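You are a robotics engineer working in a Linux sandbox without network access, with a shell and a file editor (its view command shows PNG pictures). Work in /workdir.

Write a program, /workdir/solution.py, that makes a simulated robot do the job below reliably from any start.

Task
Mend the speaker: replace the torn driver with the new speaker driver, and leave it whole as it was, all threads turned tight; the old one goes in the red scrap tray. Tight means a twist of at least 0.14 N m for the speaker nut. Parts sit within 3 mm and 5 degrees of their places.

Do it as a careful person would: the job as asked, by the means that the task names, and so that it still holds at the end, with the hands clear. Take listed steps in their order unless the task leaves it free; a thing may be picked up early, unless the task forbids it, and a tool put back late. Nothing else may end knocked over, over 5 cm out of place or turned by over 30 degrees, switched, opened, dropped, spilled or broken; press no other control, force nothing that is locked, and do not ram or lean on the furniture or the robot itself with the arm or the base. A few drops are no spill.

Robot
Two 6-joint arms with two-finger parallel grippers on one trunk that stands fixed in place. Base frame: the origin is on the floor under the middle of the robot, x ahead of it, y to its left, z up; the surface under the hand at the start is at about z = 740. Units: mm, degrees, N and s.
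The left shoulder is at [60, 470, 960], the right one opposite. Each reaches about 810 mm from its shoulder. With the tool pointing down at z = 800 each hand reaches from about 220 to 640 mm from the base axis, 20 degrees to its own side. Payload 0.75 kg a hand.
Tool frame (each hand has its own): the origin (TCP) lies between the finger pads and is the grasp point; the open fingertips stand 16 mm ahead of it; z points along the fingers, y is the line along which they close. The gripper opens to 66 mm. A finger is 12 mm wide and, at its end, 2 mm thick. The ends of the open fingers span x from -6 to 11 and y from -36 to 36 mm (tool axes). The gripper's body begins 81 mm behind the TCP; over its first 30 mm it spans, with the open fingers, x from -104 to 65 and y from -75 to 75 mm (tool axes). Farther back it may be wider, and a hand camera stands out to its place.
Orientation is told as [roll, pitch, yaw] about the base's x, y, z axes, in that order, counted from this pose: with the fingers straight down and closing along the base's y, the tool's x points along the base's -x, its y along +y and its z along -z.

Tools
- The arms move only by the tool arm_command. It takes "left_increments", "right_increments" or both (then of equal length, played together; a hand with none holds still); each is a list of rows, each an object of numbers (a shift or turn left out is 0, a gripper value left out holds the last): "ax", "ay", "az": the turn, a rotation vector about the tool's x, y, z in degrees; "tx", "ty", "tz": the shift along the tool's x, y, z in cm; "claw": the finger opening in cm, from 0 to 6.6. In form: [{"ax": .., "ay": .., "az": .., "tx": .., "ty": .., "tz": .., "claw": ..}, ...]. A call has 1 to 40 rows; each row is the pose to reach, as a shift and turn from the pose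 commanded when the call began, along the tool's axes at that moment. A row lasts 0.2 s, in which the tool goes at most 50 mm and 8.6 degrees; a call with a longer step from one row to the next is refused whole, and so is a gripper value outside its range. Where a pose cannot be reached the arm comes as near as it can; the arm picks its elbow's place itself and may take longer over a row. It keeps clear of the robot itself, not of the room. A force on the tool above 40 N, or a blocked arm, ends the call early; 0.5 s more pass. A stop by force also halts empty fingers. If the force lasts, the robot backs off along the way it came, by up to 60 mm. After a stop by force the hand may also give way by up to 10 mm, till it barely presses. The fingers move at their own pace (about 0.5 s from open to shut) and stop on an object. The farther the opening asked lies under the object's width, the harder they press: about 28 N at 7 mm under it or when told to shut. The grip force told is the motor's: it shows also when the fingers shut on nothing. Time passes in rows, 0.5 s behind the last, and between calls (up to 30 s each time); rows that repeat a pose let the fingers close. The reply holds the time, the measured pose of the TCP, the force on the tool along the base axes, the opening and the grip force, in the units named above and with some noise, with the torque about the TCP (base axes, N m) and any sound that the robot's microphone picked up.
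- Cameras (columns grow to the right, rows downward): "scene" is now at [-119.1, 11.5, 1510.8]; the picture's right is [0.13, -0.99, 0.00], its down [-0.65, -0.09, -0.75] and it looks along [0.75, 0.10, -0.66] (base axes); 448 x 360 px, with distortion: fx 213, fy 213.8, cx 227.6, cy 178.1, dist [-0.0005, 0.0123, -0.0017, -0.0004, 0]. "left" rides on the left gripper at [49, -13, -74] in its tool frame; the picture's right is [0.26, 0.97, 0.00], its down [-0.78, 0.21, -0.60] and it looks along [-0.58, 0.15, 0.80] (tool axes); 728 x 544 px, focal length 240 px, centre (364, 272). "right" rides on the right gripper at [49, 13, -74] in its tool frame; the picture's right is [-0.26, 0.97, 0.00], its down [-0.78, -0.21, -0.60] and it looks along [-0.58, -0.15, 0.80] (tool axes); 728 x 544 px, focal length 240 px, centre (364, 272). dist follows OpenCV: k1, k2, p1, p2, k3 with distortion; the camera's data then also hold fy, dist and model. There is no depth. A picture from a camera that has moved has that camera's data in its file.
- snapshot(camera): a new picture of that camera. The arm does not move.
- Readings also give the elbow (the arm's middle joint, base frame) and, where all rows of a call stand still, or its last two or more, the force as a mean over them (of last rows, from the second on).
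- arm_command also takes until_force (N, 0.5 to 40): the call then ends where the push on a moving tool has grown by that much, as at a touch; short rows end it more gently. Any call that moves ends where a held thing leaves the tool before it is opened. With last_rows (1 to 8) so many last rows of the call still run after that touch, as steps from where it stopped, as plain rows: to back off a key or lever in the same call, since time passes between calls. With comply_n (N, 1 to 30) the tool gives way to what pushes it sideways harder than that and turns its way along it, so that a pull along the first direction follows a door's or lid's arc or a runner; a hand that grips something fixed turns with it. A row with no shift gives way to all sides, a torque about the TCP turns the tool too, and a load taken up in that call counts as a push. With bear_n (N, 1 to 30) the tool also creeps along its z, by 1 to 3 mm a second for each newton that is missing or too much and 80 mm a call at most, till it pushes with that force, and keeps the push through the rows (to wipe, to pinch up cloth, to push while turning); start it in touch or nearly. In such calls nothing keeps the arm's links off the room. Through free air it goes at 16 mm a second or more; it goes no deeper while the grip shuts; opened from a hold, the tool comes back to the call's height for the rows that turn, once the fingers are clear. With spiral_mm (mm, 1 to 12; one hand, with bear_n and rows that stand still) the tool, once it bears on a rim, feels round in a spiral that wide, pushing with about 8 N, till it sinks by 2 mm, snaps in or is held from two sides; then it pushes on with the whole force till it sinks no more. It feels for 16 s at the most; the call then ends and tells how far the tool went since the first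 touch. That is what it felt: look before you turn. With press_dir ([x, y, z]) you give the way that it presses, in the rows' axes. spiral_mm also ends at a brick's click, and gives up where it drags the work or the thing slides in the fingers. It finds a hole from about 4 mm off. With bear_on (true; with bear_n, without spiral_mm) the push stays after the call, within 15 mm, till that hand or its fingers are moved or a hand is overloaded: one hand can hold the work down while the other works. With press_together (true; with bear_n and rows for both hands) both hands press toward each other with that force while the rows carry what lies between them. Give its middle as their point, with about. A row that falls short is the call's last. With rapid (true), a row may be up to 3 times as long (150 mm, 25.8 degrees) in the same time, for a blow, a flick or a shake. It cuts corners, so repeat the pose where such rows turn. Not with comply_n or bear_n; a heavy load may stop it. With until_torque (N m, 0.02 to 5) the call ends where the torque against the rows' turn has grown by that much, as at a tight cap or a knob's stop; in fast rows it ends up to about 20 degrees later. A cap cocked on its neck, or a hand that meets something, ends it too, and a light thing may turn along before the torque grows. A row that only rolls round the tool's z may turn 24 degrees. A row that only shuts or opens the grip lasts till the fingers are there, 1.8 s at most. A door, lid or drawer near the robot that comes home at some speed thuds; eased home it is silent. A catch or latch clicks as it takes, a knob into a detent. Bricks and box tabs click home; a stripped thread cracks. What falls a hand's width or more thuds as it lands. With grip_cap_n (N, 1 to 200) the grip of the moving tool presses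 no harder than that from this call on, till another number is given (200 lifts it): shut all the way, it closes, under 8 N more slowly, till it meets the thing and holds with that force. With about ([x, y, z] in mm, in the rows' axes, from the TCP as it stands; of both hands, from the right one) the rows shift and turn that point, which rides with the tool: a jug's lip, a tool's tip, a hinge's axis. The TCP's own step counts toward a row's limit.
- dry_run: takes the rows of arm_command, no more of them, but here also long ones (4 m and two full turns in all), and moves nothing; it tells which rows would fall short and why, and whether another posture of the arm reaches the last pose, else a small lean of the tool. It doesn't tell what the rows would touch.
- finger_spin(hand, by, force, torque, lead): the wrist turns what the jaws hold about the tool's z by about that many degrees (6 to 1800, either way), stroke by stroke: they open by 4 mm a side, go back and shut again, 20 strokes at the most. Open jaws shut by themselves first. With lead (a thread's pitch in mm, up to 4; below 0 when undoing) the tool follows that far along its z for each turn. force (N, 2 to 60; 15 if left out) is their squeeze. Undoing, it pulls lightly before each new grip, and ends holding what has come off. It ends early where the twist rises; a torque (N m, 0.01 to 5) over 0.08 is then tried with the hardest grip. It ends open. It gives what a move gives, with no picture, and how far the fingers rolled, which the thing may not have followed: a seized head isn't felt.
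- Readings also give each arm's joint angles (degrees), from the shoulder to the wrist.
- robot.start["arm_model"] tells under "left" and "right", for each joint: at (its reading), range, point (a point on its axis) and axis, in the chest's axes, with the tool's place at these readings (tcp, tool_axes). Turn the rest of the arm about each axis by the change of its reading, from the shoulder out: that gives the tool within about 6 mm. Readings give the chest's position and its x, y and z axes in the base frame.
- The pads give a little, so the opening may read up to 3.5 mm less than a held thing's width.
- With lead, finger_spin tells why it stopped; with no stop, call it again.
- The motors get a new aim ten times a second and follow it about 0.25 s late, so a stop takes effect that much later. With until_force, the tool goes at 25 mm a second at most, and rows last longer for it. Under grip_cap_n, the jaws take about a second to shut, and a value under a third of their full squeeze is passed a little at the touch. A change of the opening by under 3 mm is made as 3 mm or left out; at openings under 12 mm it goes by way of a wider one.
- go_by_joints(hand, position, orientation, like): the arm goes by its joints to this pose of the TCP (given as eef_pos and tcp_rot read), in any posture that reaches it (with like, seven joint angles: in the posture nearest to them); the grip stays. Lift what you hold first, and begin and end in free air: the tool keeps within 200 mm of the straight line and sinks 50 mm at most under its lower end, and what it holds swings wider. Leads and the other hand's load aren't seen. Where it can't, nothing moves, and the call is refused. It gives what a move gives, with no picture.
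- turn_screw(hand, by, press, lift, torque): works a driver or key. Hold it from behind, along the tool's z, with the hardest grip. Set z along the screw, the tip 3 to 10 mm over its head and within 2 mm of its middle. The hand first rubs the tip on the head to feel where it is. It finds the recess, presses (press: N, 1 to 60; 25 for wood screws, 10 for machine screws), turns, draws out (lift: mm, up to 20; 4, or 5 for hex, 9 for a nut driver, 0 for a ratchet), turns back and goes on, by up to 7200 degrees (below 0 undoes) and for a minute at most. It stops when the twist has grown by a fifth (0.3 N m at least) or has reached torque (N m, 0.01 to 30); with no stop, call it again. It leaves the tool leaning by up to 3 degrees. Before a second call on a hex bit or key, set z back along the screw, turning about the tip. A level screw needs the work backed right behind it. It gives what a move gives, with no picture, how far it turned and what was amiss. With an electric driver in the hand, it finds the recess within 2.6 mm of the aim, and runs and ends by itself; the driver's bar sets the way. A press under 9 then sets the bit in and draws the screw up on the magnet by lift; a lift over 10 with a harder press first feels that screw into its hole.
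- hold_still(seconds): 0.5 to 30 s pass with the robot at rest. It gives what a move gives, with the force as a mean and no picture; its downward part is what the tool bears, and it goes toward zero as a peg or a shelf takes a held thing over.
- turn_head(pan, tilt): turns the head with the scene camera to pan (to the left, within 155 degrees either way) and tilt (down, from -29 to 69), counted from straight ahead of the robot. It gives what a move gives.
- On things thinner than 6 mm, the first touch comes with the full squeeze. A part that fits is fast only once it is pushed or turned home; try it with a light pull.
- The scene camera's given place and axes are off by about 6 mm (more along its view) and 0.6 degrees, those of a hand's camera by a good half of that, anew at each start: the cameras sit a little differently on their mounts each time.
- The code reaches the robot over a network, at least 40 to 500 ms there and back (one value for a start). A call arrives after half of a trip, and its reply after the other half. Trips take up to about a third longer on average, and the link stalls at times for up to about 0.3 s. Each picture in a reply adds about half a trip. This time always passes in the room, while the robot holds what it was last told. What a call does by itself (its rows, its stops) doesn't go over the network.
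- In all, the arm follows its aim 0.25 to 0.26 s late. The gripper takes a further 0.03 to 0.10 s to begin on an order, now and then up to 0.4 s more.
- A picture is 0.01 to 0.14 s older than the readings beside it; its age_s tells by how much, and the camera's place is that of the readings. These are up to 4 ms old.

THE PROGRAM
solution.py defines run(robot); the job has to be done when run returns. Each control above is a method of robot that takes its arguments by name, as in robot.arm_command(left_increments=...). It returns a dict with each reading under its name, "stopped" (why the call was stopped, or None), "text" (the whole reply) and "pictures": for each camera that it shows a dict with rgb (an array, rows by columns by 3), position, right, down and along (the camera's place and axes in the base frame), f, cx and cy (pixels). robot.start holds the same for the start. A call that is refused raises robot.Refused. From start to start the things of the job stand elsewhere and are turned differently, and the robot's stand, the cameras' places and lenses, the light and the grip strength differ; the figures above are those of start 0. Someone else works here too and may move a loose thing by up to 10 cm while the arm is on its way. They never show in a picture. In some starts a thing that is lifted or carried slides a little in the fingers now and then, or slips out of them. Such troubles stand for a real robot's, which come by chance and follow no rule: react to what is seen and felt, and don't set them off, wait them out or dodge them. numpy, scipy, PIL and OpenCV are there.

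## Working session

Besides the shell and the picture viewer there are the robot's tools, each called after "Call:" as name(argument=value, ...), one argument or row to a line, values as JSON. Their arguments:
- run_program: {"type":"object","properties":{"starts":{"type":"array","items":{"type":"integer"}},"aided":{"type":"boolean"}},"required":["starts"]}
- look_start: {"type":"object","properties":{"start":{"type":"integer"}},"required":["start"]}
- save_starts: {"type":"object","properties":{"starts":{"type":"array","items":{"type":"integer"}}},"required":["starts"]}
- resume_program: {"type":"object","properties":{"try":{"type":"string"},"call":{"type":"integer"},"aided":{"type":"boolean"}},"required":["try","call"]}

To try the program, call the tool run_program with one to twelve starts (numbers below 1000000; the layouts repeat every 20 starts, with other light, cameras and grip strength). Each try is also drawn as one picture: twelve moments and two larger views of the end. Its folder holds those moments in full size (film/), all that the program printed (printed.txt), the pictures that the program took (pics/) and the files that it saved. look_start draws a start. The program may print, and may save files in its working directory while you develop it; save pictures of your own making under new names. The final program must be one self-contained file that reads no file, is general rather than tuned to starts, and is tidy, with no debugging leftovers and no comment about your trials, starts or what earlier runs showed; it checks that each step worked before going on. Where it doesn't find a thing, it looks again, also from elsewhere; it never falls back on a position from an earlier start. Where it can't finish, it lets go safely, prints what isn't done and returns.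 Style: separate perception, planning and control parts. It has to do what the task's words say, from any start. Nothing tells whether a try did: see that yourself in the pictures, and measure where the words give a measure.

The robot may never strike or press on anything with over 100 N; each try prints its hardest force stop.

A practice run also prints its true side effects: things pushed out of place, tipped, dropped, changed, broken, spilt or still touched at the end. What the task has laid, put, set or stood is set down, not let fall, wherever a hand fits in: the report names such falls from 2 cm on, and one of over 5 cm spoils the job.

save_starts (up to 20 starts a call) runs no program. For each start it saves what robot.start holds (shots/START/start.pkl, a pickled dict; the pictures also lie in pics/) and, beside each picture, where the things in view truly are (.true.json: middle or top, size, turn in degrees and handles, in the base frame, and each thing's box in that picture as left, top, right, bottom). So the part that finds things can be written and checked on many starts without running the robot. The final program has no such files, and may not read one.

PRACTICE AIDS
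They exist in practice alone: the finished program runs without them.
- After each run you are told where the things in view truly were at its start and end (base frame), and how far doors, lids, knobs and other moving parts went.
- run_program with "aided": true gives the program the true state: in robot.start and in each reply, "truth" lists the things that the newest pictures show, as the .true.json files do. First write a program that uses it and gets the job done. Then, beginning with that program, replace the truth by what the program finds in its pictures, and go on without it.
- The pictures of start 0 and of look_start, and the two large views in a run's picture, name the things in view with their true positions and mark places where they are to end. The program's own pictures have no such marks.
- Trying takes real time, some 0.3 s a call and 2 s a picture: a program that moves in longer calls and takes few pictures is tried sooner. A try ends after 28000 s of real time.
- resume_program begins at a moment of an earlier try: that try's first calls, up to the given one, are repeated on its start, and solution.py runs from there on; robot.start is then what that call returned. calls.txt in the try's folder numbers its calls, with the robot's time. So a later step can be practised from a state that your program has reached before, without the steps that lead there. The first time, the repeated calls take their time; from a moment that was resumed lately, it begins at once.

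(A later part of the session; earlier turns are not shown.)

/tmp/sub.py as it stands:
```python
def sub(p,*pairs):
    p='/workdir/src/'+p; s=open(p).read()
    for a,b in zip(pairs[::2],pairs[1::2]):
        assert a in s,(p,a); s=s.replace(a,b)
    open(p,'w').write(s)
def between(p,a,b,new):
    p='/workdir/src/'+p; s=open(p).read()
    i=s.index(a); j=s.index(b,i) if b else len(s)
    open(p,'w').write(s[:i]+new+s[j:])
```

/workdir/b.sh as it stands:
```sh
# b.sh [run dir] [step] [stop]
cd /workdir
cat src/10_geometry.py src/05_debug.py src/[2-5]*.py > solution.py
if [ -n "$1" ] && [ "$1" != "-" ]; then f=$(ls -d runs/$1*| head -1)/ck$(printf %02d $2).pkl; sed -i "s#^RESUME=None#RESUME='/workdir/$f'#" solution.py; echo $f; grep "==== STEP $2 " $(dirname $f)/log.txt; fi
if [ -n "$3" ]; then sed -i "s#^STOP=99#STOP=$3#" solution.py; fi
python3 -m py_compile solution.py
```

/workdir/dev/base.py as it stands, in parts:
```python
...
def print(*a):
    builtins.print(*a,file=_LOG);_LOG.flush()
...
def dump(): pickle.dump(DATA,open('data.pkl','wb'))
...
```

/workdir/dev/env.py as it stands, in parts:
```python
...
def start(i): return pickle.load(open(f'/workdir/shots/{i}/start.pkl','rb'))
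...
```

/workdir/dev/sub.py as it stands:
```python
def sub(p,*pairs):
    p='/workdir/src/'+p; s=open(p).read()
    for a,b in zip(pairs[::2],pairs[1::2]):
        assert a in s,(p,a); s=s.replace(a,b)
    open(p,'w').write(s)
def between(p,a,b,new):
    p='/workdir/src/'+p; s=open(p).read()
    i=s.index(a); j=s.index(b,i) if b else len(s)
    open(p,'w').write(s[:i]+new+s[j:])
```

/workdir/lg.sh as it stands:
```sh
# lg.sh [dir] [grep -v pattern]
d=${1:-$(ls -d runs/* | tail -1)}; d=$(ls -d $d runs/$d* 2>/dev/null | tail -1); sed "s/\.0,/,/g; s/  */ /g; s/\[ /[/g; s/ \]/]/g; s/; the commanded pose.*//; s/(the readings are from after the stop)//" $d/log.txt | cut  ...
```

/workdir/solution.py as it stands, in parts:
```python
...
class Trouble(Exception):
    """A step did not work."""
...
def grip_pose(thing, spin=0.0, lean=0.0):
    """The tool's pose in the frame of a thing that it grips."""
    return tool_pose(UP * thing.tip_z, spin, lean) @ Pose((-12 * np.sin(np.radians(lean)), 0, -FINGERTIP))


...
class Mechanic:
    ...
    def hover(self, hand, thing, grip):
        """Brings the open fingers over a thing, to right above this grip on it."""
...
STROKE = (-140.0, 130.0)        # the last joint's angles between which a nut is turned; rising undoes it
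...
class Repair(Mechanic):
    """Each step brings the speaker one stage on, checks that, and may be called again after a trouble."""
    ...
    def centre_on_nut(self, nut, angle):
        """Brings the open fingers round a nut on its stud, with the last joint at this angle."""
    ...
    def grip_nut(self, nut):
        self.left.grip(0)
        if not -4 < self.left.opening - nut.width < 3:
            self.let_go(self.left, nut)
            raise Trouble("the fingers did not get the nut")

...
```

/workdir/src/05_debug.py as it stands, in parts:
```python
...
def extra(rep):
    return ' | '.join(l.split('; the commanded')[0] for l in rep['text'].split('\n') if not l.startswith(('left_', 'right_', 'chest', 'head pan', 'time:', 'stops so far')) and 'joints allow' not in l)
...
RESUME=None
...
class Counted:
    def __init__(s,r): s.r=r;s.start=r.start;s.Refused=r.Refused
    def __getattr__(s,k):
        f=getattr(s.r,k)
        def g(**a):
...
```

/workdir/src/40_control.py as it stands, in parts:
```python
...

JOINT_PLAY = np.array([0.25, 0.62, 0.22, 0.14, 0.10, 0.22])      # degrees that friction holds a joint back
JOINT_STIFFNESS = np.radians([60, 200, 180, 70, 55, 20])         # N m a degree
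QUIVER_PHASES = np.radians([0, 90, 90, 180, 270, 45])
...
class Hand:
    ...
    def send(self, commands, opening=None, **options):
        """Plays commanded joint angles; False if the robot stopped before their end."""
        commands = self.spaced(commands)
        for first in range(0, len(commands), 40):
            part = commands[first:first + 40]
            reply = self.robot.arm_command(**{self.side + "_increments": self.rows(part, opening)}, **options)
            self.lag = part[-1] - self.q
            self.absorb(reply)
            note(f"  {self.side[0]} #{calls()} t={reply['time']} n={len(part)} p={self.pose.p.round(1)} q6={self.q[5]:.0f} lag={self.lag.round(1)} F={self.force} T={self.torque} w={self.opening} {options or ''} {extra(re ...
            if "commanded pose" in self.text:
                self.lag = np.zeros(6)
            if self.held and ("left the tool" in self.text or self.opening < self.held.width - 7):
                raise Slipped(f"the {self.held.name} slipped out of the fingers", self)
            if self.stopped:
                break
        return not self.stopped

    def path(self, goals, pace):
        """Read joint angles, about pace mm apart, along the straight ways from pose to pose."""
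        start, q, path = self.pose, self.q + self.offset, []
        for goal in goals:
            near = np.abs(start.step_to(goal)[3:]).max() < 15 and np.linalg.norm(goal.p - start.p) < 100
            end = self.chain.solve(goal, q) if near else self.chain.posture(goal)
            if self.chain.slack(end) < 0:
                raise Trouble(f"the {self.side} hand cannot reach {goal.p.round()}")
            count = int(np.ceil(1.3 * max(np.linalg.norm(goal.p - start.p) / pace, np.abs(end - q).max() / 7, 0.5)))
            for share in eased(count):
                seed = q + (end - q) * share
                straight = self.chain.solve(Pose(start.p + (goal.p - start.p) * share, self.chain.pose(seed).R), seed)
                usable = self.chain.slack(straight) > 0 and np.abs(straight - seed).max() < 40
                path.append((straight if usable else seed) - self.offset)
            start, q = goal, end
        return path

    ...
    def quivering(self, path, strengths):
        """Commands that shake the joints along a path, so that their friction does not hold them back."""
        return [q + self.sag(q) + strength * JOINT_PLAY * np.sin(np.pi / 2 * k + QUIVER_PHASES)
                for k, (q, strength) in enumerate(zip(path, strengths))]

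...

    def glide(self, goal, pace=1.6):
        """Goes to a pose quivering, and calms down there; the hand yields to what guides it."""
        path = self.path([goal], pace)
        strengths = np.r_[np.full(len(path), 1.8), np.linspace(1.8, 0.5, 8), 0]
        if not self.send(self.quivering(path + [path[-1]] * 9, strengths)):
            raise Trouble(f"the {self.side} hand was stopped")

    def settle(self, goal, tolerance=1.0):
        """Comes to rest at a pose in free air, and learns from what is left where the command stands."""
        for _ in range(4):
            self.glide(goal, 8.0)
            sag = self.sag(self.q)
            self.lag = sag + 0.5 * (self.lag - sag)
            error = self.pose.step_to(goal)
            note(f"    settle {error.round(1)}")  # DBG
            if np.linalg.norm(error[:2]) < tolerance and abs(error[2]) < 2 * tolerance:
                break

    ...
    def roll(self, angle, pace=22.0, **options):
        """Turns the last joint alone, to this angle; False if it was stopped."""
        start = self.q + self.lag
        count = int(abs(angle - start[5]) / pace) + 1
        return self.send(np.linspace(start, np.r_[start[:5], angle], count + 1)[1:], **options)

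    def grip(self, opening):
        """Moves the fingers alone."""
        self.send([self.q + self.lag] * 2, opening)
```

```bash
cd /workdir && cat dev/e5.py; sh lg.sh 022_start12 | head -40 | cut -c1-230
```

```text
def run(robot):
    robot=Counted(robot)
    L=Hand(robot,'left');rng=np.random.default_rng(0)
    base=tool_pose([355,40,870],90)
    L.move(base)
    def err(g): return g.step_to(L.pose)
    def quiv(q,S,period):
        return [q+s*JOINT_PLAY*np.sin(2*np.pi/period*k+QUIVER_PHASES) for k,s in enumerate(S)]
    for name,S,period in (('A',np.linspace(2.4,.8,16),4),('B',np.linspace(2.0,.8,18),6),('C',np.linspace(3,1,12),4)):
        E=[]
        for i in range(7):
            g=base.shifted(rng.uniform(-8,8,3));L.reach(g,pace=10);q=L.path([g],10)[-1]
            L.send(quiv(q,S,period)+[q]);E.append(np.r_[err(g)[:3],L.lag])
        E=np.array(E);print(name,'mean',E.mean(0),'std',E.std(0))
    E=[]
    for i in range(10):
        g=base.shifted(rng.uniform(-8,8,3));q=L.path([g],10)[-1];way=np.zeros(6);row=[]
        for k in range(5):
            e=q-L.q;s=np.sign(e)*(np.abs(e)>0.025);q0=L.q.copy()
            cmd=np.where(s==0,L.q+L.lag,np.where(s==way,L.q+L.lag+e,q+s*0.7*JOINT_PLAY))
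            L.send([cmd]);way=np.where(s==0,way,s);row.append(err(g)[:3]);note('   e',q-L.q,'moved',L.q-q0,'lag',L.lag)
        E.append(row)
    E=np.array(E);print('D rms',np.sqrt((E**2).mean(0)))
    # friction boundaries
    for j in range(5):
        out=[]
        for s in(1,-1):
            for k in range(5):
                c=L.q+L.lag;c[j]+=s*JOINT_PLAY[j]*(1.5 if k==0 else .5);q0=L.q[j];L.send([c]);out.append(f"{L.lag[j]:.2f}/{L.q[j]-q0:.2f}")
        print(j,out)
 l #1 t=3.1 n=18 p=[337.7 98.9 951.2] q6=113 lag=[2.4 16. -10.5 0.2 -6.4 32.5] F=[-2.9 9.3 1.9] T=[-0.47 0.07 -0.05] w=65.9 left hand out of reach, approached as far as the arm can: row 12 (row 12: the arm would meet the other arm
 l #2 t=4.3 n=15 p=[339.4 95.9 950.1] q6=115 lag=[2.4 17.3 -11.6 0.5 -5.7 30.9] F=[-2.7 8.2 2.6] T=[-0.46 -0.04 -0.17] w=65.9 left hand out of reach, approached as far as the arm can: row 3 (row 3: the arm would meet the other arm
 l #3 t=5.1 n=17 p=[340. 95.4 949.6] q6=115 lag=[2.1 16.6 -11.4 0.5 -5.4 30.5] F=[-1. 5.6 5.7] T=[-0.6 -0.02 -0.15] w=65.9 left hand out of reach, approached as far as the arm can: row 1 (row 1: the arm would meet the other arm; s
 l #4 t=8.7 n=15 p=[331.2 105. 955.] q6=115 lag=[2.5 16. -10.6 1. -5.8 30.7] F=[0.4 0.2 2.2] T=[-0.02 0.08 -0.1] w=65.9 
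 l #5 t=12.7 n=17 p=[330.9 104.9 951.2] q6=115 lag=[2.3 14.8 -10.1 0.6 -6.1 30.6] F=[1.3 -2.6 0.7] T=[0.06 -0.01 0.03] w=65.9 
 l #6 t=16.7 n=17 p=[336.6 103.3 944.] q6=115 lag=[2.1 15.7 -11.5 0.9 -5.6 30.] F=[-4.1 6.8 -0.6] T=[-0.2 -0.03 -0.09] w=65.9 
 l #7 t=20.7 n=17 p=[340. 101.3 946.3] q6=115 lag=[2.1 14.7 -10.2 0.6 -5.8 30.2] F=[1. -0.2 0.4] T=[-0.02 -0.01 -0.06] w=65.9 
 l #8 t=24.8 n=17 p=[344.9 100.2 940.8] q6=114 lag=[2.1 15.6 -10.5 1.1 -5.7 30.3] F=[0.2 2.3 2.2] T=[-0.23 0.09 -0.11] w=65.9 
 l #9 t=28.8 n=17 p=[344. 100.1 937.1] q6=115 lag=[1.9 14.4 -10. 0.6 -5.9 29.8] F=[-0.2 2.2 -0.9] T=[0. -0.05 -0.05] w=65.9 the left wrist leant on something, up to 4 N
 l #10 t=32.6 n=16 p=[341.6 97.3 955.7] q6=114 lag=[2.4 17.3 -12.7 1.1 -5.4 31.7] F=[-1.8 8.6 2.7] T=[-0.51 0.01 -0.19] w=65.9 left hand out of reach, approached as far as the arm can: row 16 (row 16: the arm would meet the other 
 l #11 t=33.4 n=17 p=[341.6 97.2 955.5] q6=114 lag=[2.1 16.6 -12.5 1. -5.3 31.4] F=[-1.9 8.7 3.9] T=[-0.56 0. -0.16] w=65.9 left hand out of reach, approached as far as the arm can: row 1 (row 1: the arm would meet the other arm; 
 l #12 t=37.2 n=16 p=[331.5 108.8 947.5] q6=114 lag=[2.4 16.4 -11.5 1.1 -5.9 32.3] F=[-0.3 0.9 2.3] T=[0. 0.08 -0.08] w=65.9 
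 l #13 t=41.2 n=17 p=[330.5 107.5 945.7] q6=113 lag=[2.1 15.3 -11. 0.6 -6. 32.2] F=[-0.2 0.2 -0.2] T=[0.03 -0.01 0.03] w=65.9 
 l #14 t=45.4 n=18 p=[327.8 104.7 935.7] q6=114 lag=[2.1 17. -13.7 1. -5.1 32.] F=[-2.7 4.6 -0.8] T=[0.09 -0.01 -0.09] w=65.9 
 l #15 t=49.4 n=17 p=[330.1 100. 938.4] q6=114 lag=[1.8 16. -12.4 0.7 -5.1 31.6] F=[2.2 -4.6 0.2] T=[0.09 -0.02 0.03] w=65.9 
 l #16 t=53.0 n=15 p=[328.8 107.7 946.4] q6=114 lag=[2.4 16.5 -12.4 0.9 -5.5 32.5] F=[-1.6 5.3 -0.4] T=[0.03 0.04 -0.14] w=65.9 
 l #17 t=57.4 n=19 p=[328.7 105.2 949.3] q6=114 lag=[2. 15.7 -11.4 0.7 -5.9 32.] F=[-1.7 1.7 -0.5] T=[-0.03 0.03 -0.01] w=65.9 
 l #18 t=61.4 n=17 p=[334.2 101.7 953.8] q6=114 lag=[2. 16.6 -12.6 1.1 -5.5 31.8] F=[-2.9 7.8 1.9] T=[-0.35 0.06 -0.12] w=65.9 
 l #19 t=65.9 n=19 p=[333.8 98.9 955.2] q6=114 lag=[1.6 15.6 -11.4 0.7 -6. 31.5] F=[-0.2 1.5 -2.2] T=[-0.06 0.14 -0.04] w=65.9 
 l #20 t=69.9 n=17 p=[340.9 103.6 947.] q6=113 lag=[2. 15.9 -11.7 1.1 -5.8 31.9] F=[-3.7 6.1 -0.8] T=[-0.1 -0.05 -0.14] w=65.9 
 l #21 t=74.3 n=19 p=[342.3 101.7 949.3] q6=113 lag=[1.8 14.9 -10.4 0.7 -6.4 31.6] F=[-1.7 3.4 -1.3] T=[-0.08 0. -0.08] w=65.9 
 l #22 t=78.4 n=17 p=[337.5 100.3 941.4] q6=114 lag=[2.1 16.9 -12.9 1.2 -4.8 31.6] F=[1. 3.5 3.2] T=[-0.27 0.03 -0.13] w=65.9 
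 l #23 t=82.8 n=19 p=[334.6 97.3 940.3] q6=114 lag=[1.4 15.8 -12.1 0.9 -5.3 31.4] F=[0.4 -1.4 -0.6] T=[-0.06 -0.06 -0.03] w=65.9 
 l #24 t=86.7 n=16 p=[335.8 102.7 942.2] q6=114 lag=[2. 16.4 -12.4 1. -5.7 31.7] F=[-3.5 8.1 -1.] T=[-0.2 -0.06 -0.14] w=65.9 
 l #25 t=91.0 n=19 p=[335.7 99.9 941.7] q6=114 lag=[1.6 15.4 -11.6 0.7 -5.7 31.5] F=[0.2 0.1 -0.6] T=[-0.06 -0.09 -0.03] w=65.9 
 l #26 t=94.7 n=15 p=[333.4 106.7 952.1] q6=113 lag=[2. 15.9 -11.2 1.1 -6. 31.8] F=[-2.4 3.4 -0.6] T=[0. 0.07 -0.05] w=65.9 
 l #27 t=99.1 n=19 p=[335.6 104.9 952.8] q6=113 lag=[1.9 14.8 -10.1 0.8 -6.3 31.9] F=[0.5 -1.4 0.7] T=[0.03 0.05 0.01] w=65.9 
 l #28 t=103.3 n=18 p=[331.1 103.2 941.9] q6=114 lag=[2. 16.6 -12.6 1.1 -5.1 31.9] F=[-1.4 3.2 0.2] T=[-0.02 0.04 -0.04] w=65.9 
 l #29 t=107.7 n=19 p=[330.5 103.1 942.9] q6=114 lag=[1.8 15.6 -11.7 0.6 -6. 31.7] F=[-1.2 2.1 -2.1] T=[-0.1 -0.03 0.02] w=65.9 
 l #30 t=111.7 n=17 p=[330.8 99.8 940.7] q6=114 lag=[1.6 16.7 -13.5 1. -4.9 31.4] F=[-1.9 4.7 -0.5] T=[0.05 0.02 -0.02] w=65.9 
 l #31 t=115.0 n=13 p=[332.6 96.1 942.6] q6=114 lag=[1.4 15.5 -12. 0.7 -5.3 31.6] F=[1. -3.1 0.6] T=[0. -0.03 -0.08] w=65.9 
 l #32 t=118.8 n=16 p=[339.5 100.2 948.8] q6=113 lag=[2.1 17. -13.2 1.2 -5.1 32.] F=[-1.9 5.7 0.3] T=[-0.24 0.04 -0.15] w=65.9 
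 l #33 t=119.6 n=13 p=[339.2 100.4 948.6] q6=114 lag=[1.9 16.3 -12.9 1. -5.2 31.7] F=[-1.3 5.6 1.3] T=[-0.25 0.05 -0.06] w=65.9 left hand out of reach, approached as far as the arm can: row 1 (row 1: the arm would meet the other a
 l #34 t=123.4 n=16 p=[325.4 108.9 949.3] q6=114 lag=[2. 16.7 -12.3 1.1 -5.6 32.3] F=[0.8 -0.1 1.7] T=[0.04 0.08 -0.08] w=65.9 
 l #35 t=126.7 n=13 p=[326. 109. 948.5] q6=113 lag=[1.9 15.7 -11.7 0.7 -5.9 32.4] F=[-2.4 2.1 0.2] T=[-0.04 0.06 0.03] w=65.9 
 l #36 t=130.9 n=18 p=[327.4 112.9 934.6] q6=113 lag=[2.3 16.8 -13.4 1. -5.3 32.8] F=[-3.2 5.4 -0.9] T=[0.06 -0.03 -0.06] w=65.9 
 l #37 t=134.1 n=13 p=[329.7 107.9 938.] q6=113 lag=[1.9 15.8 -11.8 0.9 -5.5 32.2] F=[0.5 -0.6 0.5] T=[-0.04 0.03 0.03] w=65.9 
 l #38 t=138.1 n=17 p=[323.7 100.2 939.6] q6=115 lag=[1.5 17.2 -14.8 1.1 -4.5 31.7] F=[-3.7 5.4 -1.3] T=[0.1 -0.01 -0.07] w=65.9 
 l #39 t=141.3 n=13 p=[323.6 97.8 939.9] q6=115 lag=[1.2 16.4 -14.1 0.7 -4.5 31.5] F=[1.2 -3.1 -0.1] T=[0. 0.03 0.07] w=65.9 
 l #40 t=145.3 n=17 p=[330.2 100.3 934.8] q6=114 lag=[1.4 17.5 -15.2 1.1 -4.2 32.] F=[-3.3 5.4 0.] T=[0.11 -0.03 -0.08] w=65.9 
```

```bash
cd /workdir && sh lg.sh 021 | sed -n '/STEP 3/,$p' | cut -c1-220 | head -90; ls runs/021_start12 | head -50
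```

```text
==== STEP 3 taking the first nut off call 68 real 158 cpu 17
 l #69 t=137.5 n=10 p=[348.9 -15.5 905.5] q6=146 lag=[0.2 -0.1 0.9 0.2 -0.6 0.3] F=[-5.6 8.2 -2.] T=[-0.06 0.01 -0.06] w=65.9 
SEE 13 l speaker n=170 share=0.87 step [0.5 3. -3.9 0.3 0. -0.1] surprise 7
 at [349.7 88.2 750.] 89.0 off [1.3 0.4 -0.9 -3.3 1.1 1.8] err [-2.3 -2.8] -1.0
 l #71 t=139.7 n=5 p=[350.8 17.6 852.2] q6=144 lag=[-0.2 -1.6 1.1 0.4 -0.4 -0.1] F=[5. -7.9 -0.6] T=[0.05 -0.01 0.04] w=65.9 
SEE 14 l speaker n=168 share=0.88 step [-0.7 -0.5 -0.9 -0.2 -0. 0.] surprise 3
 at [348.2 87.9 750.] 89.1 off [1.4 0.3 -0.8 -3.2 1.1 2.] err [-3.8 -3.1] -0.9
 l #73 t=143.1 n=10 p=[348. 20.8 853.1] q6=145 lag=[0.2 -0.4 -0.1 0.2 -0.2 -0.2] F=[-3.4 6.6 0.2] T=[0. -0.01 -0.07] w=65.9 
 settle [-0.9 -2.9 3.9 -0.7 -0.2 -0.3]
 l #74 t=145.7 n=10 p=[346.6 20.2 852.6] q6=145 lag=[0. -0.4 -0.2 0.1 -0.2 -0.1] F=[-2.5 4.5 -0.6] T=[-0.07 0. -0.04] w=65.9 
 settle [0.5 -2.3 4.4 -0.7 -0.3 -0.1]
 l #75 t=148.3 n=10 p=[347.4 18. 854.5] q6=145 lag=[-0. -0.3 0.1 0.1 0.1 -0.1] F=[-0.4 1.1 -1.9] T=[-0.04 -0.04 -0.06] w=65.9 
 settle [-0.3 -0.1 2.5 -0.2 -0. -0.1]
 l #76 t=150.9 n=10 p=[346.3 18.4 854.5] q6=145 lag=[-0.1 -0.2 -0.1 0.1 0. -0.1] F=[-1. 1. -1.5] T=[-0.04 -0.03 -0.01] w=65.9 
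 settle [0.9 -0.5 2.5 -0.3 -0.1 0.]
 l #77 t=152.2 n=1 p=[345.9 18.2 860.9] q6=145 lag=[-0.3 -0.8 -0.1 0. -0.3 -0.] F=[0. -0.5 -3.3] T=[-0.02 -0.07 0.04] w=38.0 
 l #78 t=155.6 n=13 p=[347.4 15.6 865.] q6=-140 lag=[-0.3 -0.4 0. -0.1 0.3 -0.1] F=[2.7 -2.9 -1.6] T=[-0.05 -0.01 0.04] w=38.0 
SEE 15 l speaker n=100 share=0.98 step [2.6 -0.2 0.3 -0.1 -0.7 0.] surprise 5
 at [349.2 88.6 750.] 89.3 off [1.3 0.3 -0.7 -3.1 1.2 2.] err [-2.8 -2.4] -0.7
 l #80 t=156.8 n=1 p=[347.3 16.3 865.] q6=-140 lag=[-0.2 -0.4 -0. -0.1 0.4 -0.1] F=[1.5 -3.5 -1.1] T=[-0.02 0.01 0.03] w=38.0 
 l #81 t=159.3 n=10 p=[349.4 15.6 864.7] q6=-140 lag=[-0.1 0.4 0.3 0. 0.3 -0.1] F=[-0.1 -1.1 1.1] T=[-0.01 -0.03 -0.02] w=38.0 
 settle [-1.1 3. -4.7 0.8 0.5 -0.]
 l #82 t=161.9 n=10 p=[348.9 17.1 862.6] q6=-140 lag=[-0. 0. 0.4 -0. -0.2 0.1] F=[-0.2 1.1 -0.3] T=[-0.03 -0.07 -0.01] w=38.0 
 settle [-0.5 1.5 -2.6 0.3 0.1 0.1]
 l #83 t=164.5 n=10 p=[347.3 19.8 857.4] q6=-140 lag=[-0. -0.2 -0.2 -0. -0.1 0.2] F=[-3.5 4.1 -1.4] T=[-0.05 -0.04 0.01] w=38.0 
 settle [1. -1.2 2.6 -0.4 -0.3 0.1]
 l #84 t=167.1 n=10 p=[348.4 18.7 857.5] q6=-140 lag=[-0. -0.3 0. 0.1 0.1 0.] F=[0.1 -0.2 -1.7] T=[0.04 0. -0.04] w=38.0 
 settle [-0.1 -0.1 2.5 -0.2 -0. 0.1]
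 l #85 t=170.9 n=16 p=[349.1 17.1 840.3] q6=-140 lag=[0. 0.3 -0. -0.1 0.4 0.1] F=[3.3 -4.1 0.5] T=[0. -0.02 0.02] w=38.0 
 l #86 t=171.7 n=1 p=[349.1 17.2 840.2] q6=-140 lag=[-0. 0.2 0. -0. 0.3 -0.] F=[1.2 -3.8 -0.8] T=[-0.01 0.02 0.] w=38.0 
 l #87 t=172.9 n=2 p=[350.4 19.4 839.8] q6=-140 lag=[0.2 0.3 -0.2 0.2 0.2 -0.] F=[1.7 -2.6 1.5] T=[0.12 0.05 -0.02] w=20.1 
 l #88 t=176.1 n=13 p=[345.5 14.6 841.] q6=129 lag=[-0.4 0.4 -0.2 -0.2 0.6 0.6] F=[0.2 -0.9 -0.2] T=[0.02 -0.12 -0.06] w=20.3 
 l #89 t=177.1 n=2 p=[346. 16.3 841.3] q6=130 lag=[-0.4 0.4 -0.1 -0. 0.2 0.2] F=[-0.6 -0.9 0.1] T=[0.03 0.05 -0.04] w=33.2 
 l #90 t=180.3 n=13 p=[346.1 17.6 841.2] q6=-139 lag=[-0.2 0.4 -0.1 -0.1 -0.1 -0.5] F=[-3.5 3.3 0.3] T=[0. 0. 0.09] w=33.2 
 l #91 t=181.5 n=2 p=[346.4 17. 841.3] q6=-140 lag=[-0.2 0.4 -0.1 -0.2 0. -0.2] F=[1.5 -2.3 1.3] T=[0.21 0.04 0.03] w=20.3 
 l #92 t=184.7 n=13 p=[346.7 17. 841.7] q6=129 lag=[-0.2 0.4 -0.1 -0.1 -0. 0.6] F=[0.5 -2.4 5.3] T=[0.1 -0.01 -0.06] w=20.3 
 l #93 t=185.8 n=2 p=[347.5 17.2 841.8] q6=130 lag=[-0.2 0.4 -0. 0.1 -0. -0.] F=[0.3 1.7 0.2] T=[-0.03 0.03 -0.07] w=33.4 
 l #94 t=189.0 n=13 p=[347.3 16.8 840.9] q6=-139 lag=[-0.2 0.4 -0.2 -0. 0.4 -0.8] F=[0.5 -1.8 -0.2] T=[-0.02 -0.08 0.05] w=33.4 
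 l #95 t=190.2 n=2 p=[347.2 16.8 840.8] q6=-140 lag=[-0.2 0.5 -0.3 -0.1 0.5 -0.5] F=[1.7 -4.4 1.3] T=[0.17 0.05 0.1] w=20.3 
 l #96 t=193.4 n=13 p=[346.7 16.4 841.5] q6=129 lag=[-0.2 0.4 -0.1 -0.2 0.3 0.8] F=[2.7 -3. 2.8] T=[0.1 -0.08 -0.07] w=20.3 
 l #97 t=194.6 n=2 p=[347.2 16.8 841.4] q6=130 lag=[-0.2 0.4 -0.1 -0.1 0.2 0.4] F=[1.4 -1.2 -0.1] T=[0. 0.06 -0.06] w=33.2 
 l #98 t=195.9 n=1 p=[345.6 19.9 861.3] q6=130 lag=[-0.5 -0.4 -1.1 0. 0.5 0.1] F=[-0.2 -0.2 -3.1] T=[-0.11 0. -0.07] w=38.4 
 l #99 t=199.2 n=13 p=[348.9 19.3 865.3] q6=-139 lag=[-0.2 -0.3 0.1 0.1 0. -0.8] F=[1.5 -2.6 -0.9] T=[0.03 0.02 0.05] w=38.4 
SEE 16 l speaker n=97 share=0.18 step [-0.1 -2.3 2.3 -0.5 -0.1 1.] surprise 16
 l #101 t=207.7 n=27 p=[350. 87.6 956.4] q6=-3 lag=[-0.2 -0.2 0.1 -0.3 0.7 0.7] F=[4.5 -6.6 0.7] T=[-0.03 0. -0.1] w=65.9 
SEE 17 l speaker n=126 share=0.94 step [-12.1 -1.8 1.5 0.1 -0.1 8.8] surprise 3
 at [336.2 87.5 750.] 98.2 off [1.4 0.2 -0.4 -3.1 1.1 2.1] err [-5.8 0.5] 0.2
TROUBLE the speaker was not where it had been
 l #103 t=215.0 n=30 p=[350.7 -9.5 911.1] q6=155 lag=[0.3 0.9 -0.2 -0. -0.4 0.5] F=[-4.8 8.8 -1.7] T=[0.02 -0.02 -0.06] w=65.9 
SEE 18 l speaker n=169 share=0.87 step [-0.4 -3.2 -1.6 0. 0.1 0.1] surprise 9
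 at [336.6 84.9 750.] 98.1 off [1.3 0.2 -0.6 -3.1 1.4 1.9] err [-5.4 -2.1] 0.1
 l #105 t=216.8 n=4 p=[346.4 14.7 859.9] q6=154 lag=[-0.3 -0.8 0.7 0.1 -0.5 -0.4] F=[4.5 -7.4 -1.3] T=[0.03 -0.03 0.04] w=65.9 
SEE 19 l speaker n=168 share=0.88 step [0.5 0.3 -0.2 0. 0.1 -0.1] surprise 2
 at [337.5 85.2 750.] 97.9 off [1.3 0.3 -0.7 -3.1 1.4 1.8] err [-4.5 -1.8] -0.1
 l #107 t=219.8 n=10 p=[346.3 15.8 858.5] q6=154 lag=[-0. 0. -0. -0.1 -0. -0.2] F=[1.6 -2.1 0.2] T=[-0.06 0. 0.04] w=65.9 
 settle [0.8 0.1 0.2 -0. -0.1 -0.1]
 l #108 t=221.1 n=1 p=[347.3 15.8 863.3] q6=154 lag=[-0.3 -0.6 -0.4 0. 0.3 -0.1] F=[1.8 -4.2 -1.9] T=[0.07 0.01 -0.04] w=38.0 
 l #109 t=224.5 n=14 p=[347.7 16.4 866.4] q6=-139 lag=[-0.2 -0.4 -0.2 -0.1 -0.3 -0.7] F=[-0.4 0.1 -1.9] T=[-0.06 0.02 0.06] w=38.0 
SEE 20 l speaker n=80 share=0.62 step [-1.1 0. 0.7 -0.4 2.6 0.2] surprise 39
 at [341. 85.1 750.] 98.1 off [1.4 0.3 -0.8 -3.6 1.1 2.] err [-1. -1.9] 0.1
 l #111 t=228.0 n=1 p=[349.6 14.9 868.4] q6=-140 lag=[-0.2 -0.4 0.3 -0.1 -0.6 -0.4] F=[-1.6 1.1 -1.4] T=[-0.07 0.01 0.07] w=38.0 
 l #112 t=230.8 n=11 p=[350.7 16.1 865.8] q6=-140 lag=[-0. 0.7 -0.4 0. 0.2 -0.1] F=[0. 0.7 -0.5] T=[-0.02 -0.03 -0.03] w=38.0 
 settle [0.2 -0.3 -4.1 0.3 0.3 -0.1]
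 l #113 t=233.4 n=10 p=[349.6 17.4 861.5] q6=-140 lag=[0. 0.2 -0.3 -0.1 -0.2 0.] F=[-2.5 3.6 -1.] T=[-0.05 -0.02 -0.01] w=38.0 
 settle [1.3 -1.6 0.1 -0.3 -0.3 -0.]
 l #114 t=236.0 n=10 p=[352.2 15.1 862.1] q6=-140 lag=[0. -0.1 0.2 0.2 0.1 -0.] F=[0.5 -1.1 0.1] T=[0.06 0. 0.01] w=38.0 
 settle [-1.4 0.7 -0.5 0.1 0.3 0.]
 l #115 t=238.6 n=10 p=[351.1 15. 861.3] q6=-140 lag=[0. -0.2 0.4 -0.1 -0.2 -0.2] F=[1.3 -3.3 -0.3] T=[-0.01 0.01 -0.03] w=38.0 
 settle [-0.3 0.8 0.3 0. -0.1 -0.2]
 l #116 t=242.6 n=17 p=[350.1 15.4 839.8] q6=-140 lag=[-0. 0.1 -0.1 -0.2 0.1 -0.2] F=[-0.5 0.5 -0.1] T=[-0.08 -0.04 0.02] w=38.0 
 l #117 t=243.3 n=1 p=[350.1 15.4 839.8] q6=-140 lag=[-0. 0.1 -0.1 -0.2 0.1 -0.2] F=[0. 0.5 -1.] T=[-0.08 0. 0.03] w=38.0 
 l #118 t=244.5 n=2 p=[351.1 16.4 839.8] q6=-140 lag=[0.1 0.1 -0.1 -0.1 0. -0.] F=[-0.9 -0.1 0.4] T=[0.13 -0.03 0.02] w=20.3 
 l #119 t=247.7 n=13 p=[348.7 13.2 840.5] q6=129 lag=[-0.3 0.1 -0. -0.1 0.3 0.8] F=[-1.5 1.7 -0.3] T=[-0.18 0.04 -0.09] w=20.3 
 l #120 t=248.7 n=2 p=[348.8 14.4 840.7] q6=130 lag=[-0.3 0.1 -0.1 0.1 0. 0.] F=[-0.7 0.8 0.4] T=[0.09 0.03 -0.05] w=33.2 
 l #121 t=251.9 n=13 p=[349.6 14.4 841.1] q6=-139 lag=[-0.2 0.1 0.1 0. -0. -0.8] F=[-0.5 0.1 0.7] T=[0.03 0.01 0.05] w=33.2 
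 l #122 t=253.1 n=2 p=[350.1 14.8 841.] q6=-140 lag=[-0.1 0.1 0.1 0. -0.1 0.] F=[0.3 -0.6 0.8] T=[0.13 0.03 0.01] w=20.3 
 l #123 t=256.2 n=13 p=[349.6 14.3 841.5] q6=129 lag=[-0.2 0.2 0.1 -0.1 -0. 0.8] F=[3.7 -4.8 3.1] T=[-0.01 -0.01 -0.08] w=20.3 
 l #124 t=257.4 n=2 p=[349.9 14.9 841.3] q6=130 lag=[-0.1 0.2 -0. -0. -0. 0.5] F=[0.5 -0.9 -0.5] T=[-0.07 0.01 -0.05] w=33.2 
 l #125 t=260.6 n=13 p=[350.7 13.8 842.2] q6=-140 lag=[-0.1 0.2 0.2 -0. 0.1 -0.5] F=[0.3 -0.1 -0.6] T=[0. -0.07 0.09] w=33.2 
 l #126 t=261.8 n=2 p=[350.7 14.5 842.2] q6=-140 lag=[-0.1 0.2 0.2 -0. -0.1 -0.1] F=[-1.5 2.2 0.] T=[-0.05 0.05 -0.05] w=20.3 
 l #127 t=265.0 n=13 p=[350. 13.6 842.7] q6=129 lag=[-0.1 0.1 0.3 -0.3 -0.2 1.4] F=[0.4 1.2 0.2] T=[-0.09 -0.12 -0.08] w=20.3 
 l #128 t=266.0 n=2 p=[350.4 14. 842.7] q6=130 lag=[-0.1 0.1 0.4 -0.1 -0.3 0.4] F=[-2.3 2.8 -0.5] T=[-0.05 0.01 -0.05] w=33.2 
 l #129 t=266.8 n=1 p=[349.6 16.2 862.4] q6=130 lag=[-0.3 -0.8 -0.5 -0.1 0.3 0.3] F=[0.4 -1.3 -2.3] T=[-0.09 -0.01 -0.06] w=38.4 
 l #130 t=270.0 n=13 p=[351.5 16.2 866.4] q6=-139 lag=[-0.2 -0.6 0. -0. -0.3 -0.9] F=[1.7 -3. -0.6] T=[-0.07 0.01 0.05] w=38.4 
SEE 21 l speaker n=73 share=0.79 step [-4.7 -5.1 2.6 -1. 1.5 5.3] surprise 103
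 at [338.7 81.8 750.] 103.5 off [1.4 0.5 -0.9 -3.9 1.1 2.1] err [2.7 -0.2] -0.5
 l #132 t=271.2 n=1 p=[352.3 16.4 865.6] q6=-139 lag=[-0.2 -0.6 0. 0. -0.3 -0.6] F=[1. -3. -1.9] T=[-0.06 0.01 0.09] w=38.4 
 l #133 t=273.9 n=10 p=[354.9 13.2 862.] q6=-140 lag=[-0. -0.1 -0.1 0. 0.3 -0.] F=[-1.1 2.4 -1.1] T=[0.01 -0.05 0.06] w=38.4 
 settle [0.1 0.5 1.3 0.1 0.1 0.]
 l #134 t=277.8 n=16 p=[356. 12.4 844.6] q6=-140 lag=[0. 0.3 0. -0. 0.2 0.] F=[-2.8 3.7 0.7] T=[-0.02 -0.04 -0.02] w=38.4 
calls.txt
ck00.pkl
ck01.pkl
ck02.pkl
ck03.pkl
film
film.png
log.txt
pics
printed.txt
see001.jpg
see002.jpg
see003.jpg
see004.jpg
see005.jpg
see006.jpg
see007.jpg
see008.jpg
see009.jpg
see010.jpg
see011.jpg
see012.jpg
see013.jpg
see014.jpg
see015.jpg
see016.jpg
see017.jpg
see018.jpg
see019.jpg
see020.jpg
see021.jpg
see022.jpg
see023.jpg
solution.py
```

```bash
cd /workdir && grep -l finger_spin runs/*/solution.py dev/*.py; for r in 012 013 014 015 016 017 018; do echo == $r; grep -c . runs/${r}_start12/calls.txt; grep -i "spin" runs/${r}_start12/calls.txt | head -5 | cut -c1-200; grep -i "rolled\|spin" runs/${r}_start12/log.txt | head -8 | cut -c1-400; done
```

```text
runs/012_start12/solution.py
dev/e2.py
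== 012
75
66 143.9 s finger_spin
68 212.2 s finger_spin
70 278.8 s finger_spin
72 348.3 s finger_spin
74 410.5 s finger_spin
SPIN [331.36  30.   835.78] -88.62523269565784 65.9 [ 57.23  39.73  73.16   3.93  65.91 146.74] fingers rolled: -40.0 | strokes: 2
SPIN [333.77  36.39 836.2 ] -88.41264524940044 65.9 [ 56.75  39.23  74.     3.58  66.09 146.6 ] fingers rolled: -148.0 | strokes: 3
SPIN [335.3   30.81 839.07] -89.00896355345598 65.9 [ 57.1   40.29  71.45   3.13  67.82 146.53] fingers rolled: -151.0 | strokes: 3
SPIN [335.01  30.52 831.75] -90.33232162766804 65.9 [ 56.88  40.41  72.72   3.89  65.74 144.69] fingers rolled: -94.0 | strokes: 4
SPIN [330.8   24.99 835.59] -113.80398968185969 16.9 [ 57.26  40.33  72.09   4.82  66.08 121.26] fingers rolled: -2.0 | strokes: 2 | stopped: the grip shut on nothing
== 013
108
== 014
161
== 015
262
== 016
342
== 017
595
== 018
380
```

```bash
cd /workdir && cat > /tmp/ed.py <<'EOF'
exec(open('/workdir/dev/sub.py').read())
sub('40_control.py',
"JOINT_PLAY = np.array([0.25, 0.62, 0.22, 0.14, 0.10, 0.22])","JOINT_PLAY = np.array([0.30, 0.74, 0.22, 0.18, 0.18, 0.35])",
"np.sin(np.pi / 2 * k + QUIVER_PHASES)","np.sin(np.pi / 3 * k + QUIVER_PHASES)",
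"""        strengths = np.r_[np.full(len(path), 1.8), np.linspace(1.8, 0.5, 8), 0]
        if not self.send(self.quivering(path + [path[-1]] * 9, strengths)):""",
"""        strengths = np.r_[np.full(len(path), 1.7), np.linspace(1.7, 0.65, calming), 0]
        if not self.send(self.quivering(path + [path[-1]] * (calming + 1), strengths)):""",
"def glide(self, goal, pace=1.6):","def glide(self, goal, pace=1.6, calming=16):",
"""        for _ in range(4):
            self.glide(goal, 8.0)
            sag = self.sag(self.q)
            self.lag = sag + 0.5 * (self.lag - sag)
""","""        for kept in (0.1, 0.4, 0.6, 0.6):
            self.glide(goal, 8.0)
            sag = self.sag(self.q)
            self.lag = sag + kept * (self.lag - sag)
""",
"""            if self.stopped:
                break
""","""            if "out of reach" in self.text and np.abs(self.lag).max() > 4:
                self.halt()
                raise Trouble(f"the {self.side} arm could not go its way")
            if self.stopped:
                break
""",
"""    def path(self, goals, pace):""","""    def halt(self):
        \"\"\"Takes the command back to where the joints are.\"\"\"
        self.send([self.q + self.sag(self.q)])

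    def path(self, goals, pace):""",
"{options or ''} {extra(reply)}\")","{options or ''} {extra(reply)} {brief(reply)}\")")
s=open('/workdir/src/05_debug.py').read()
s+='''
WATCH=[]
def brief(rep):
    return ' '.join(f"<{t['name'].split()[-1]} {' '.join(str(round(v,1)) for v in t['centre'])} y{t['yaw']} t{t['tilt']}>" for t in rep.get('truth') or [] if t['name'] in WATCH and 'centre' in t)
'''
open('/workdir/src/05_debug.py','w').write(s)
EOF
python3 /tmp/ed.py
cat > dev/e6.py <<'EOF'
WATCH+=['speaker body','speaker nut']
def undo_nut(self,nut):
    hand=self.left
    self.hover(hand,nut,grip_pose(nut))
    self.centre_on_nut(nut,STROKE[0])
    for k in range(10):
        hand.roll(STROKE[0])
        self.grip_nut(nut)
        for a in (np.linspace(*STROKE,7)[1:] if k in (0,1,8) else [STROKE[1]]):
            hand.roll(a)
        hand.grip(nut.width+11)
    raise SystemExit
Repair.undo_nut=undo_nut
EOF
sh b.sh 021 3 3; cat dev/e6.py >> solution.py; python3 - <<'EOF'
import json,glob
f=sorted(glob.glob('/workdir/shots/12/pics/*scene*.true.json'))[0]
print(open(f).read()[:1500])
EOF
```

```text
runs/021_start12/ck03.pkl
==== STEP 3 taking the first nut off call 68 real 158 cpu 17
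{"time_s": 0.0, "things": [{"name": "speaker body", "centre": [326.0, 106.0, 789.0], "size": [180.0, 56.0, 79.0], "yaw": -88.0, "tilt": 0, "foot_top_z": [750.0, 829.0], "box": [175, 130, 219, 143]}, {"name": "speaker driver", "centre": [393.0, 342.0, 763.0], "size": [40.0, 40.0, 26.0], "yaw": -19.0, "tilt": 0, "foot_top_z": [750.0, 776.0], "box": [138, 119, 148, 128]}, {"name": "speaker grille", "centre": [326.0, 106.0, 817.0], "size": [180.0, 56.0, 42.0], "yaw": -88.0, "tilt": 0, "foot_top_z": [796.0, 838.0], "box": [172, 116, 219, 137]}, {"name": "red scrap tray", "top": [322.0, -188.0, 744.0], "size": [80.0, 90.0], "yaw": -74.0}, {"name": "scrap tray", "centre": [322.0, -188.0, 750.0], "size": [90.0, 100.0, 20.0], "yaw": -74.0, "tilt": 0, "foot_top_z": [740.0, 760.0], "box": [254, 121, 281, 147]}, {"name": "work board", "centre": [461.0, 208.0, 745.0], "size": [630.0, 550.0, 10.0], "yaw": -88.0, "tilt": 0, "foot_top_z": [740.0, 750.0], "box": [97, 70, 252, 163]}, {"name": "speaker leaflet", "centre": [635.0, 213.0, 883.0], "size": [420.0, 193.0, 265.0], "yaw": -88.0, "tilt": 0, "foot_top_z": [750.0, 1015.0], "box": [100, 7, 221, 101]}]}
```

Call:
resume_program(
  try="021_start12",
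  call=68,
  aided=true,
)

```text
start 12: the program crashed; ended at 135 s after 0 calls; force stops 0; side effects: none; picture: runs/023_start12/film.png
truly, at the start (base frame, mm): speaker body middle [326.0, 106.0, 789.0], turned -88.0 degrees; speaker driver middle [393.0, 342.0, 763.0], turned -19.0 degrees; speaker grille middle [326.0, 106.0, 817.0], turned -88.0 degrees; red scrap tray top [322.0, -188.0, 744.0], turned -74.0 degrees; scrap tray middle [322.0, -188.0, 750.0], turned -74.0 degrees; work board middle [461.0, 208.0, 745.0], turned -88.0 degrees; speaker leaflet middle [635.0, 213.0, 883.0], turned -88.0 degrees
truly, at the end (base frame, mm): speaker body middle [352.0, 91.0, 789.0], turned -90.0 degrees; speaker driver middle [353.0, 118.0, 798.0], turned -90.0 degrees; speaker driver middle [393.0, 343.0, 763.0], turned -19.0 degrees; driver clamp middle [352.0, 91.0, 815.0], turned -90.0 degrees; speaker nut middle [353.0, 161.0, 826.0], turned -90.0 degrees; speaker nut middle [352.0, 21.0, 826.0], turned -90.0 degrees; speaker grille middle [475.0, 82.0, 771.0], turned -89.0 degrees; torn driver middle [352.0, 64.0, 798.0], turned -90.0 degrees; red scrap tray top [322.0, -188.0, 744.0], turned -74.0 degrees; work board middle [461.0, 208.0, 745.0], turned -88.0 degrees; speaker leaflet middle [635.0, 213.0, 883.0], turned -88.0 degrees; scrap tray middle [322.0, -188.0, 750.0], turned -74.0 degrees
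Traceback (most recent call last):
  File "solution.py", line 1842, in run
    repair = Repair(robot)
  File "solution.py", line 1518, in __init__
    super().__init__(robot)
    ~~~~~~~~~~~~~~~~^^^^^^^
  File "solution.py", line 1351, in __init__
    self.left, self.right = self.hands = [Hand(robot, side) for side in ("left", "right")]
                                          ~~~~^^^^^^^^^^^^^
  File "solution.py", line 1173, in __init__
    self.from_camera = told_pose(robot.start["pictures"][side]).inverse() @ self.pose
                                 ~~~~~~~~~~~~~~~~~~~~~~~^^^^^^
KeyError: 'left'
```

```bash
cd /workdir && cp shots/12/start.pkl runs/021_start12/start.pkl && python3 - <<'EOF'
exec(open('/workdir/dev/sub.py').read())
sub('05_debug.py',"    def __init__(s,r): s.r=r;s.start=r.start;s.Refused=r.Refused",
"""    def __init__(s,r):
        s.r=r;s.start=pickle.load(open(os.path.dirname(RESUME)+'/start.pkl','rb')) if RESUME else r.start;s.Refused=r.Refused
        pickle.dump(s.start,open('start.pkl','wb'))""")
EOF
sh b.sh 021 3 3; cat dev/e6.py >> solution.py
```

```text
runs/021_start12/ck03.pkl
==== STEP 3 taking the first nut off call 68 real 158 cpu 17
```

Call:
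resume_program(
  try="021_start12",
  call=68,
  aided=true,
)

```text
start 12: the program ran to its end; ended at 274 s after 70 calls; force stops 0; side effects: none; picture: runs/024_start12/film.png
truly, at the start (base frame, mm): speaker body middle [326.0, 106.0, 789.0], turned -88.0 degrees; speaker driver middle [393.0, 342.0, 763.0], turned -19.0 degrees; speaker grille middle [326.0, 106.0, 817.0], turned -88.0 degrees; red scrap tray top [322.0, -188.0, 744.0], turned -74.0 degrees; scrap tray middle [322.0, -188.0, 750.0], turned -74.0 degrees; work board middle [461.0, 208.0, 745.0], turned -88.0 degrees; speaker leaflet middle [635.0, 213.0, 883.0], turned -88.0 degrees
truly, at the end (base frame, mm): speaker body middle [334.0, 84.0, 789.0], turned -75.0 degrees; speaker driver middle [327.0, 110.0, 798.0], turned -75.0 degrees; speaker driver middle [393.0, 343.0, 763.0], turned -19.0 degrees; driver clamp middle [334.0, 84.0, 816.0], turned -75.0 degrees; speaker nut middle [316.0, 151.0, 826.0], turned -75.0 degrees; speaker nut middle [353.0, 16.0, 831.0], turned 86.0 degrees; speaker grille middle [475.0, 82.0, 771.0], turned -89.0 degrees; torn driver middle [341.0, 58.0, 798.0], turned -75.0 degrees; red scrap tray top [322.0, -188.0, 744.0], turned -74.0 degrees; scrap tray middle [322.0, -188.0, 750.0], turned -74.0 degrees; work board middle [461.0, 208.0, 745.0], turned -88.0 degrees; speaker leaflet middle [635.0, 213.0, 883.0], turned -88.0 degrees
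```

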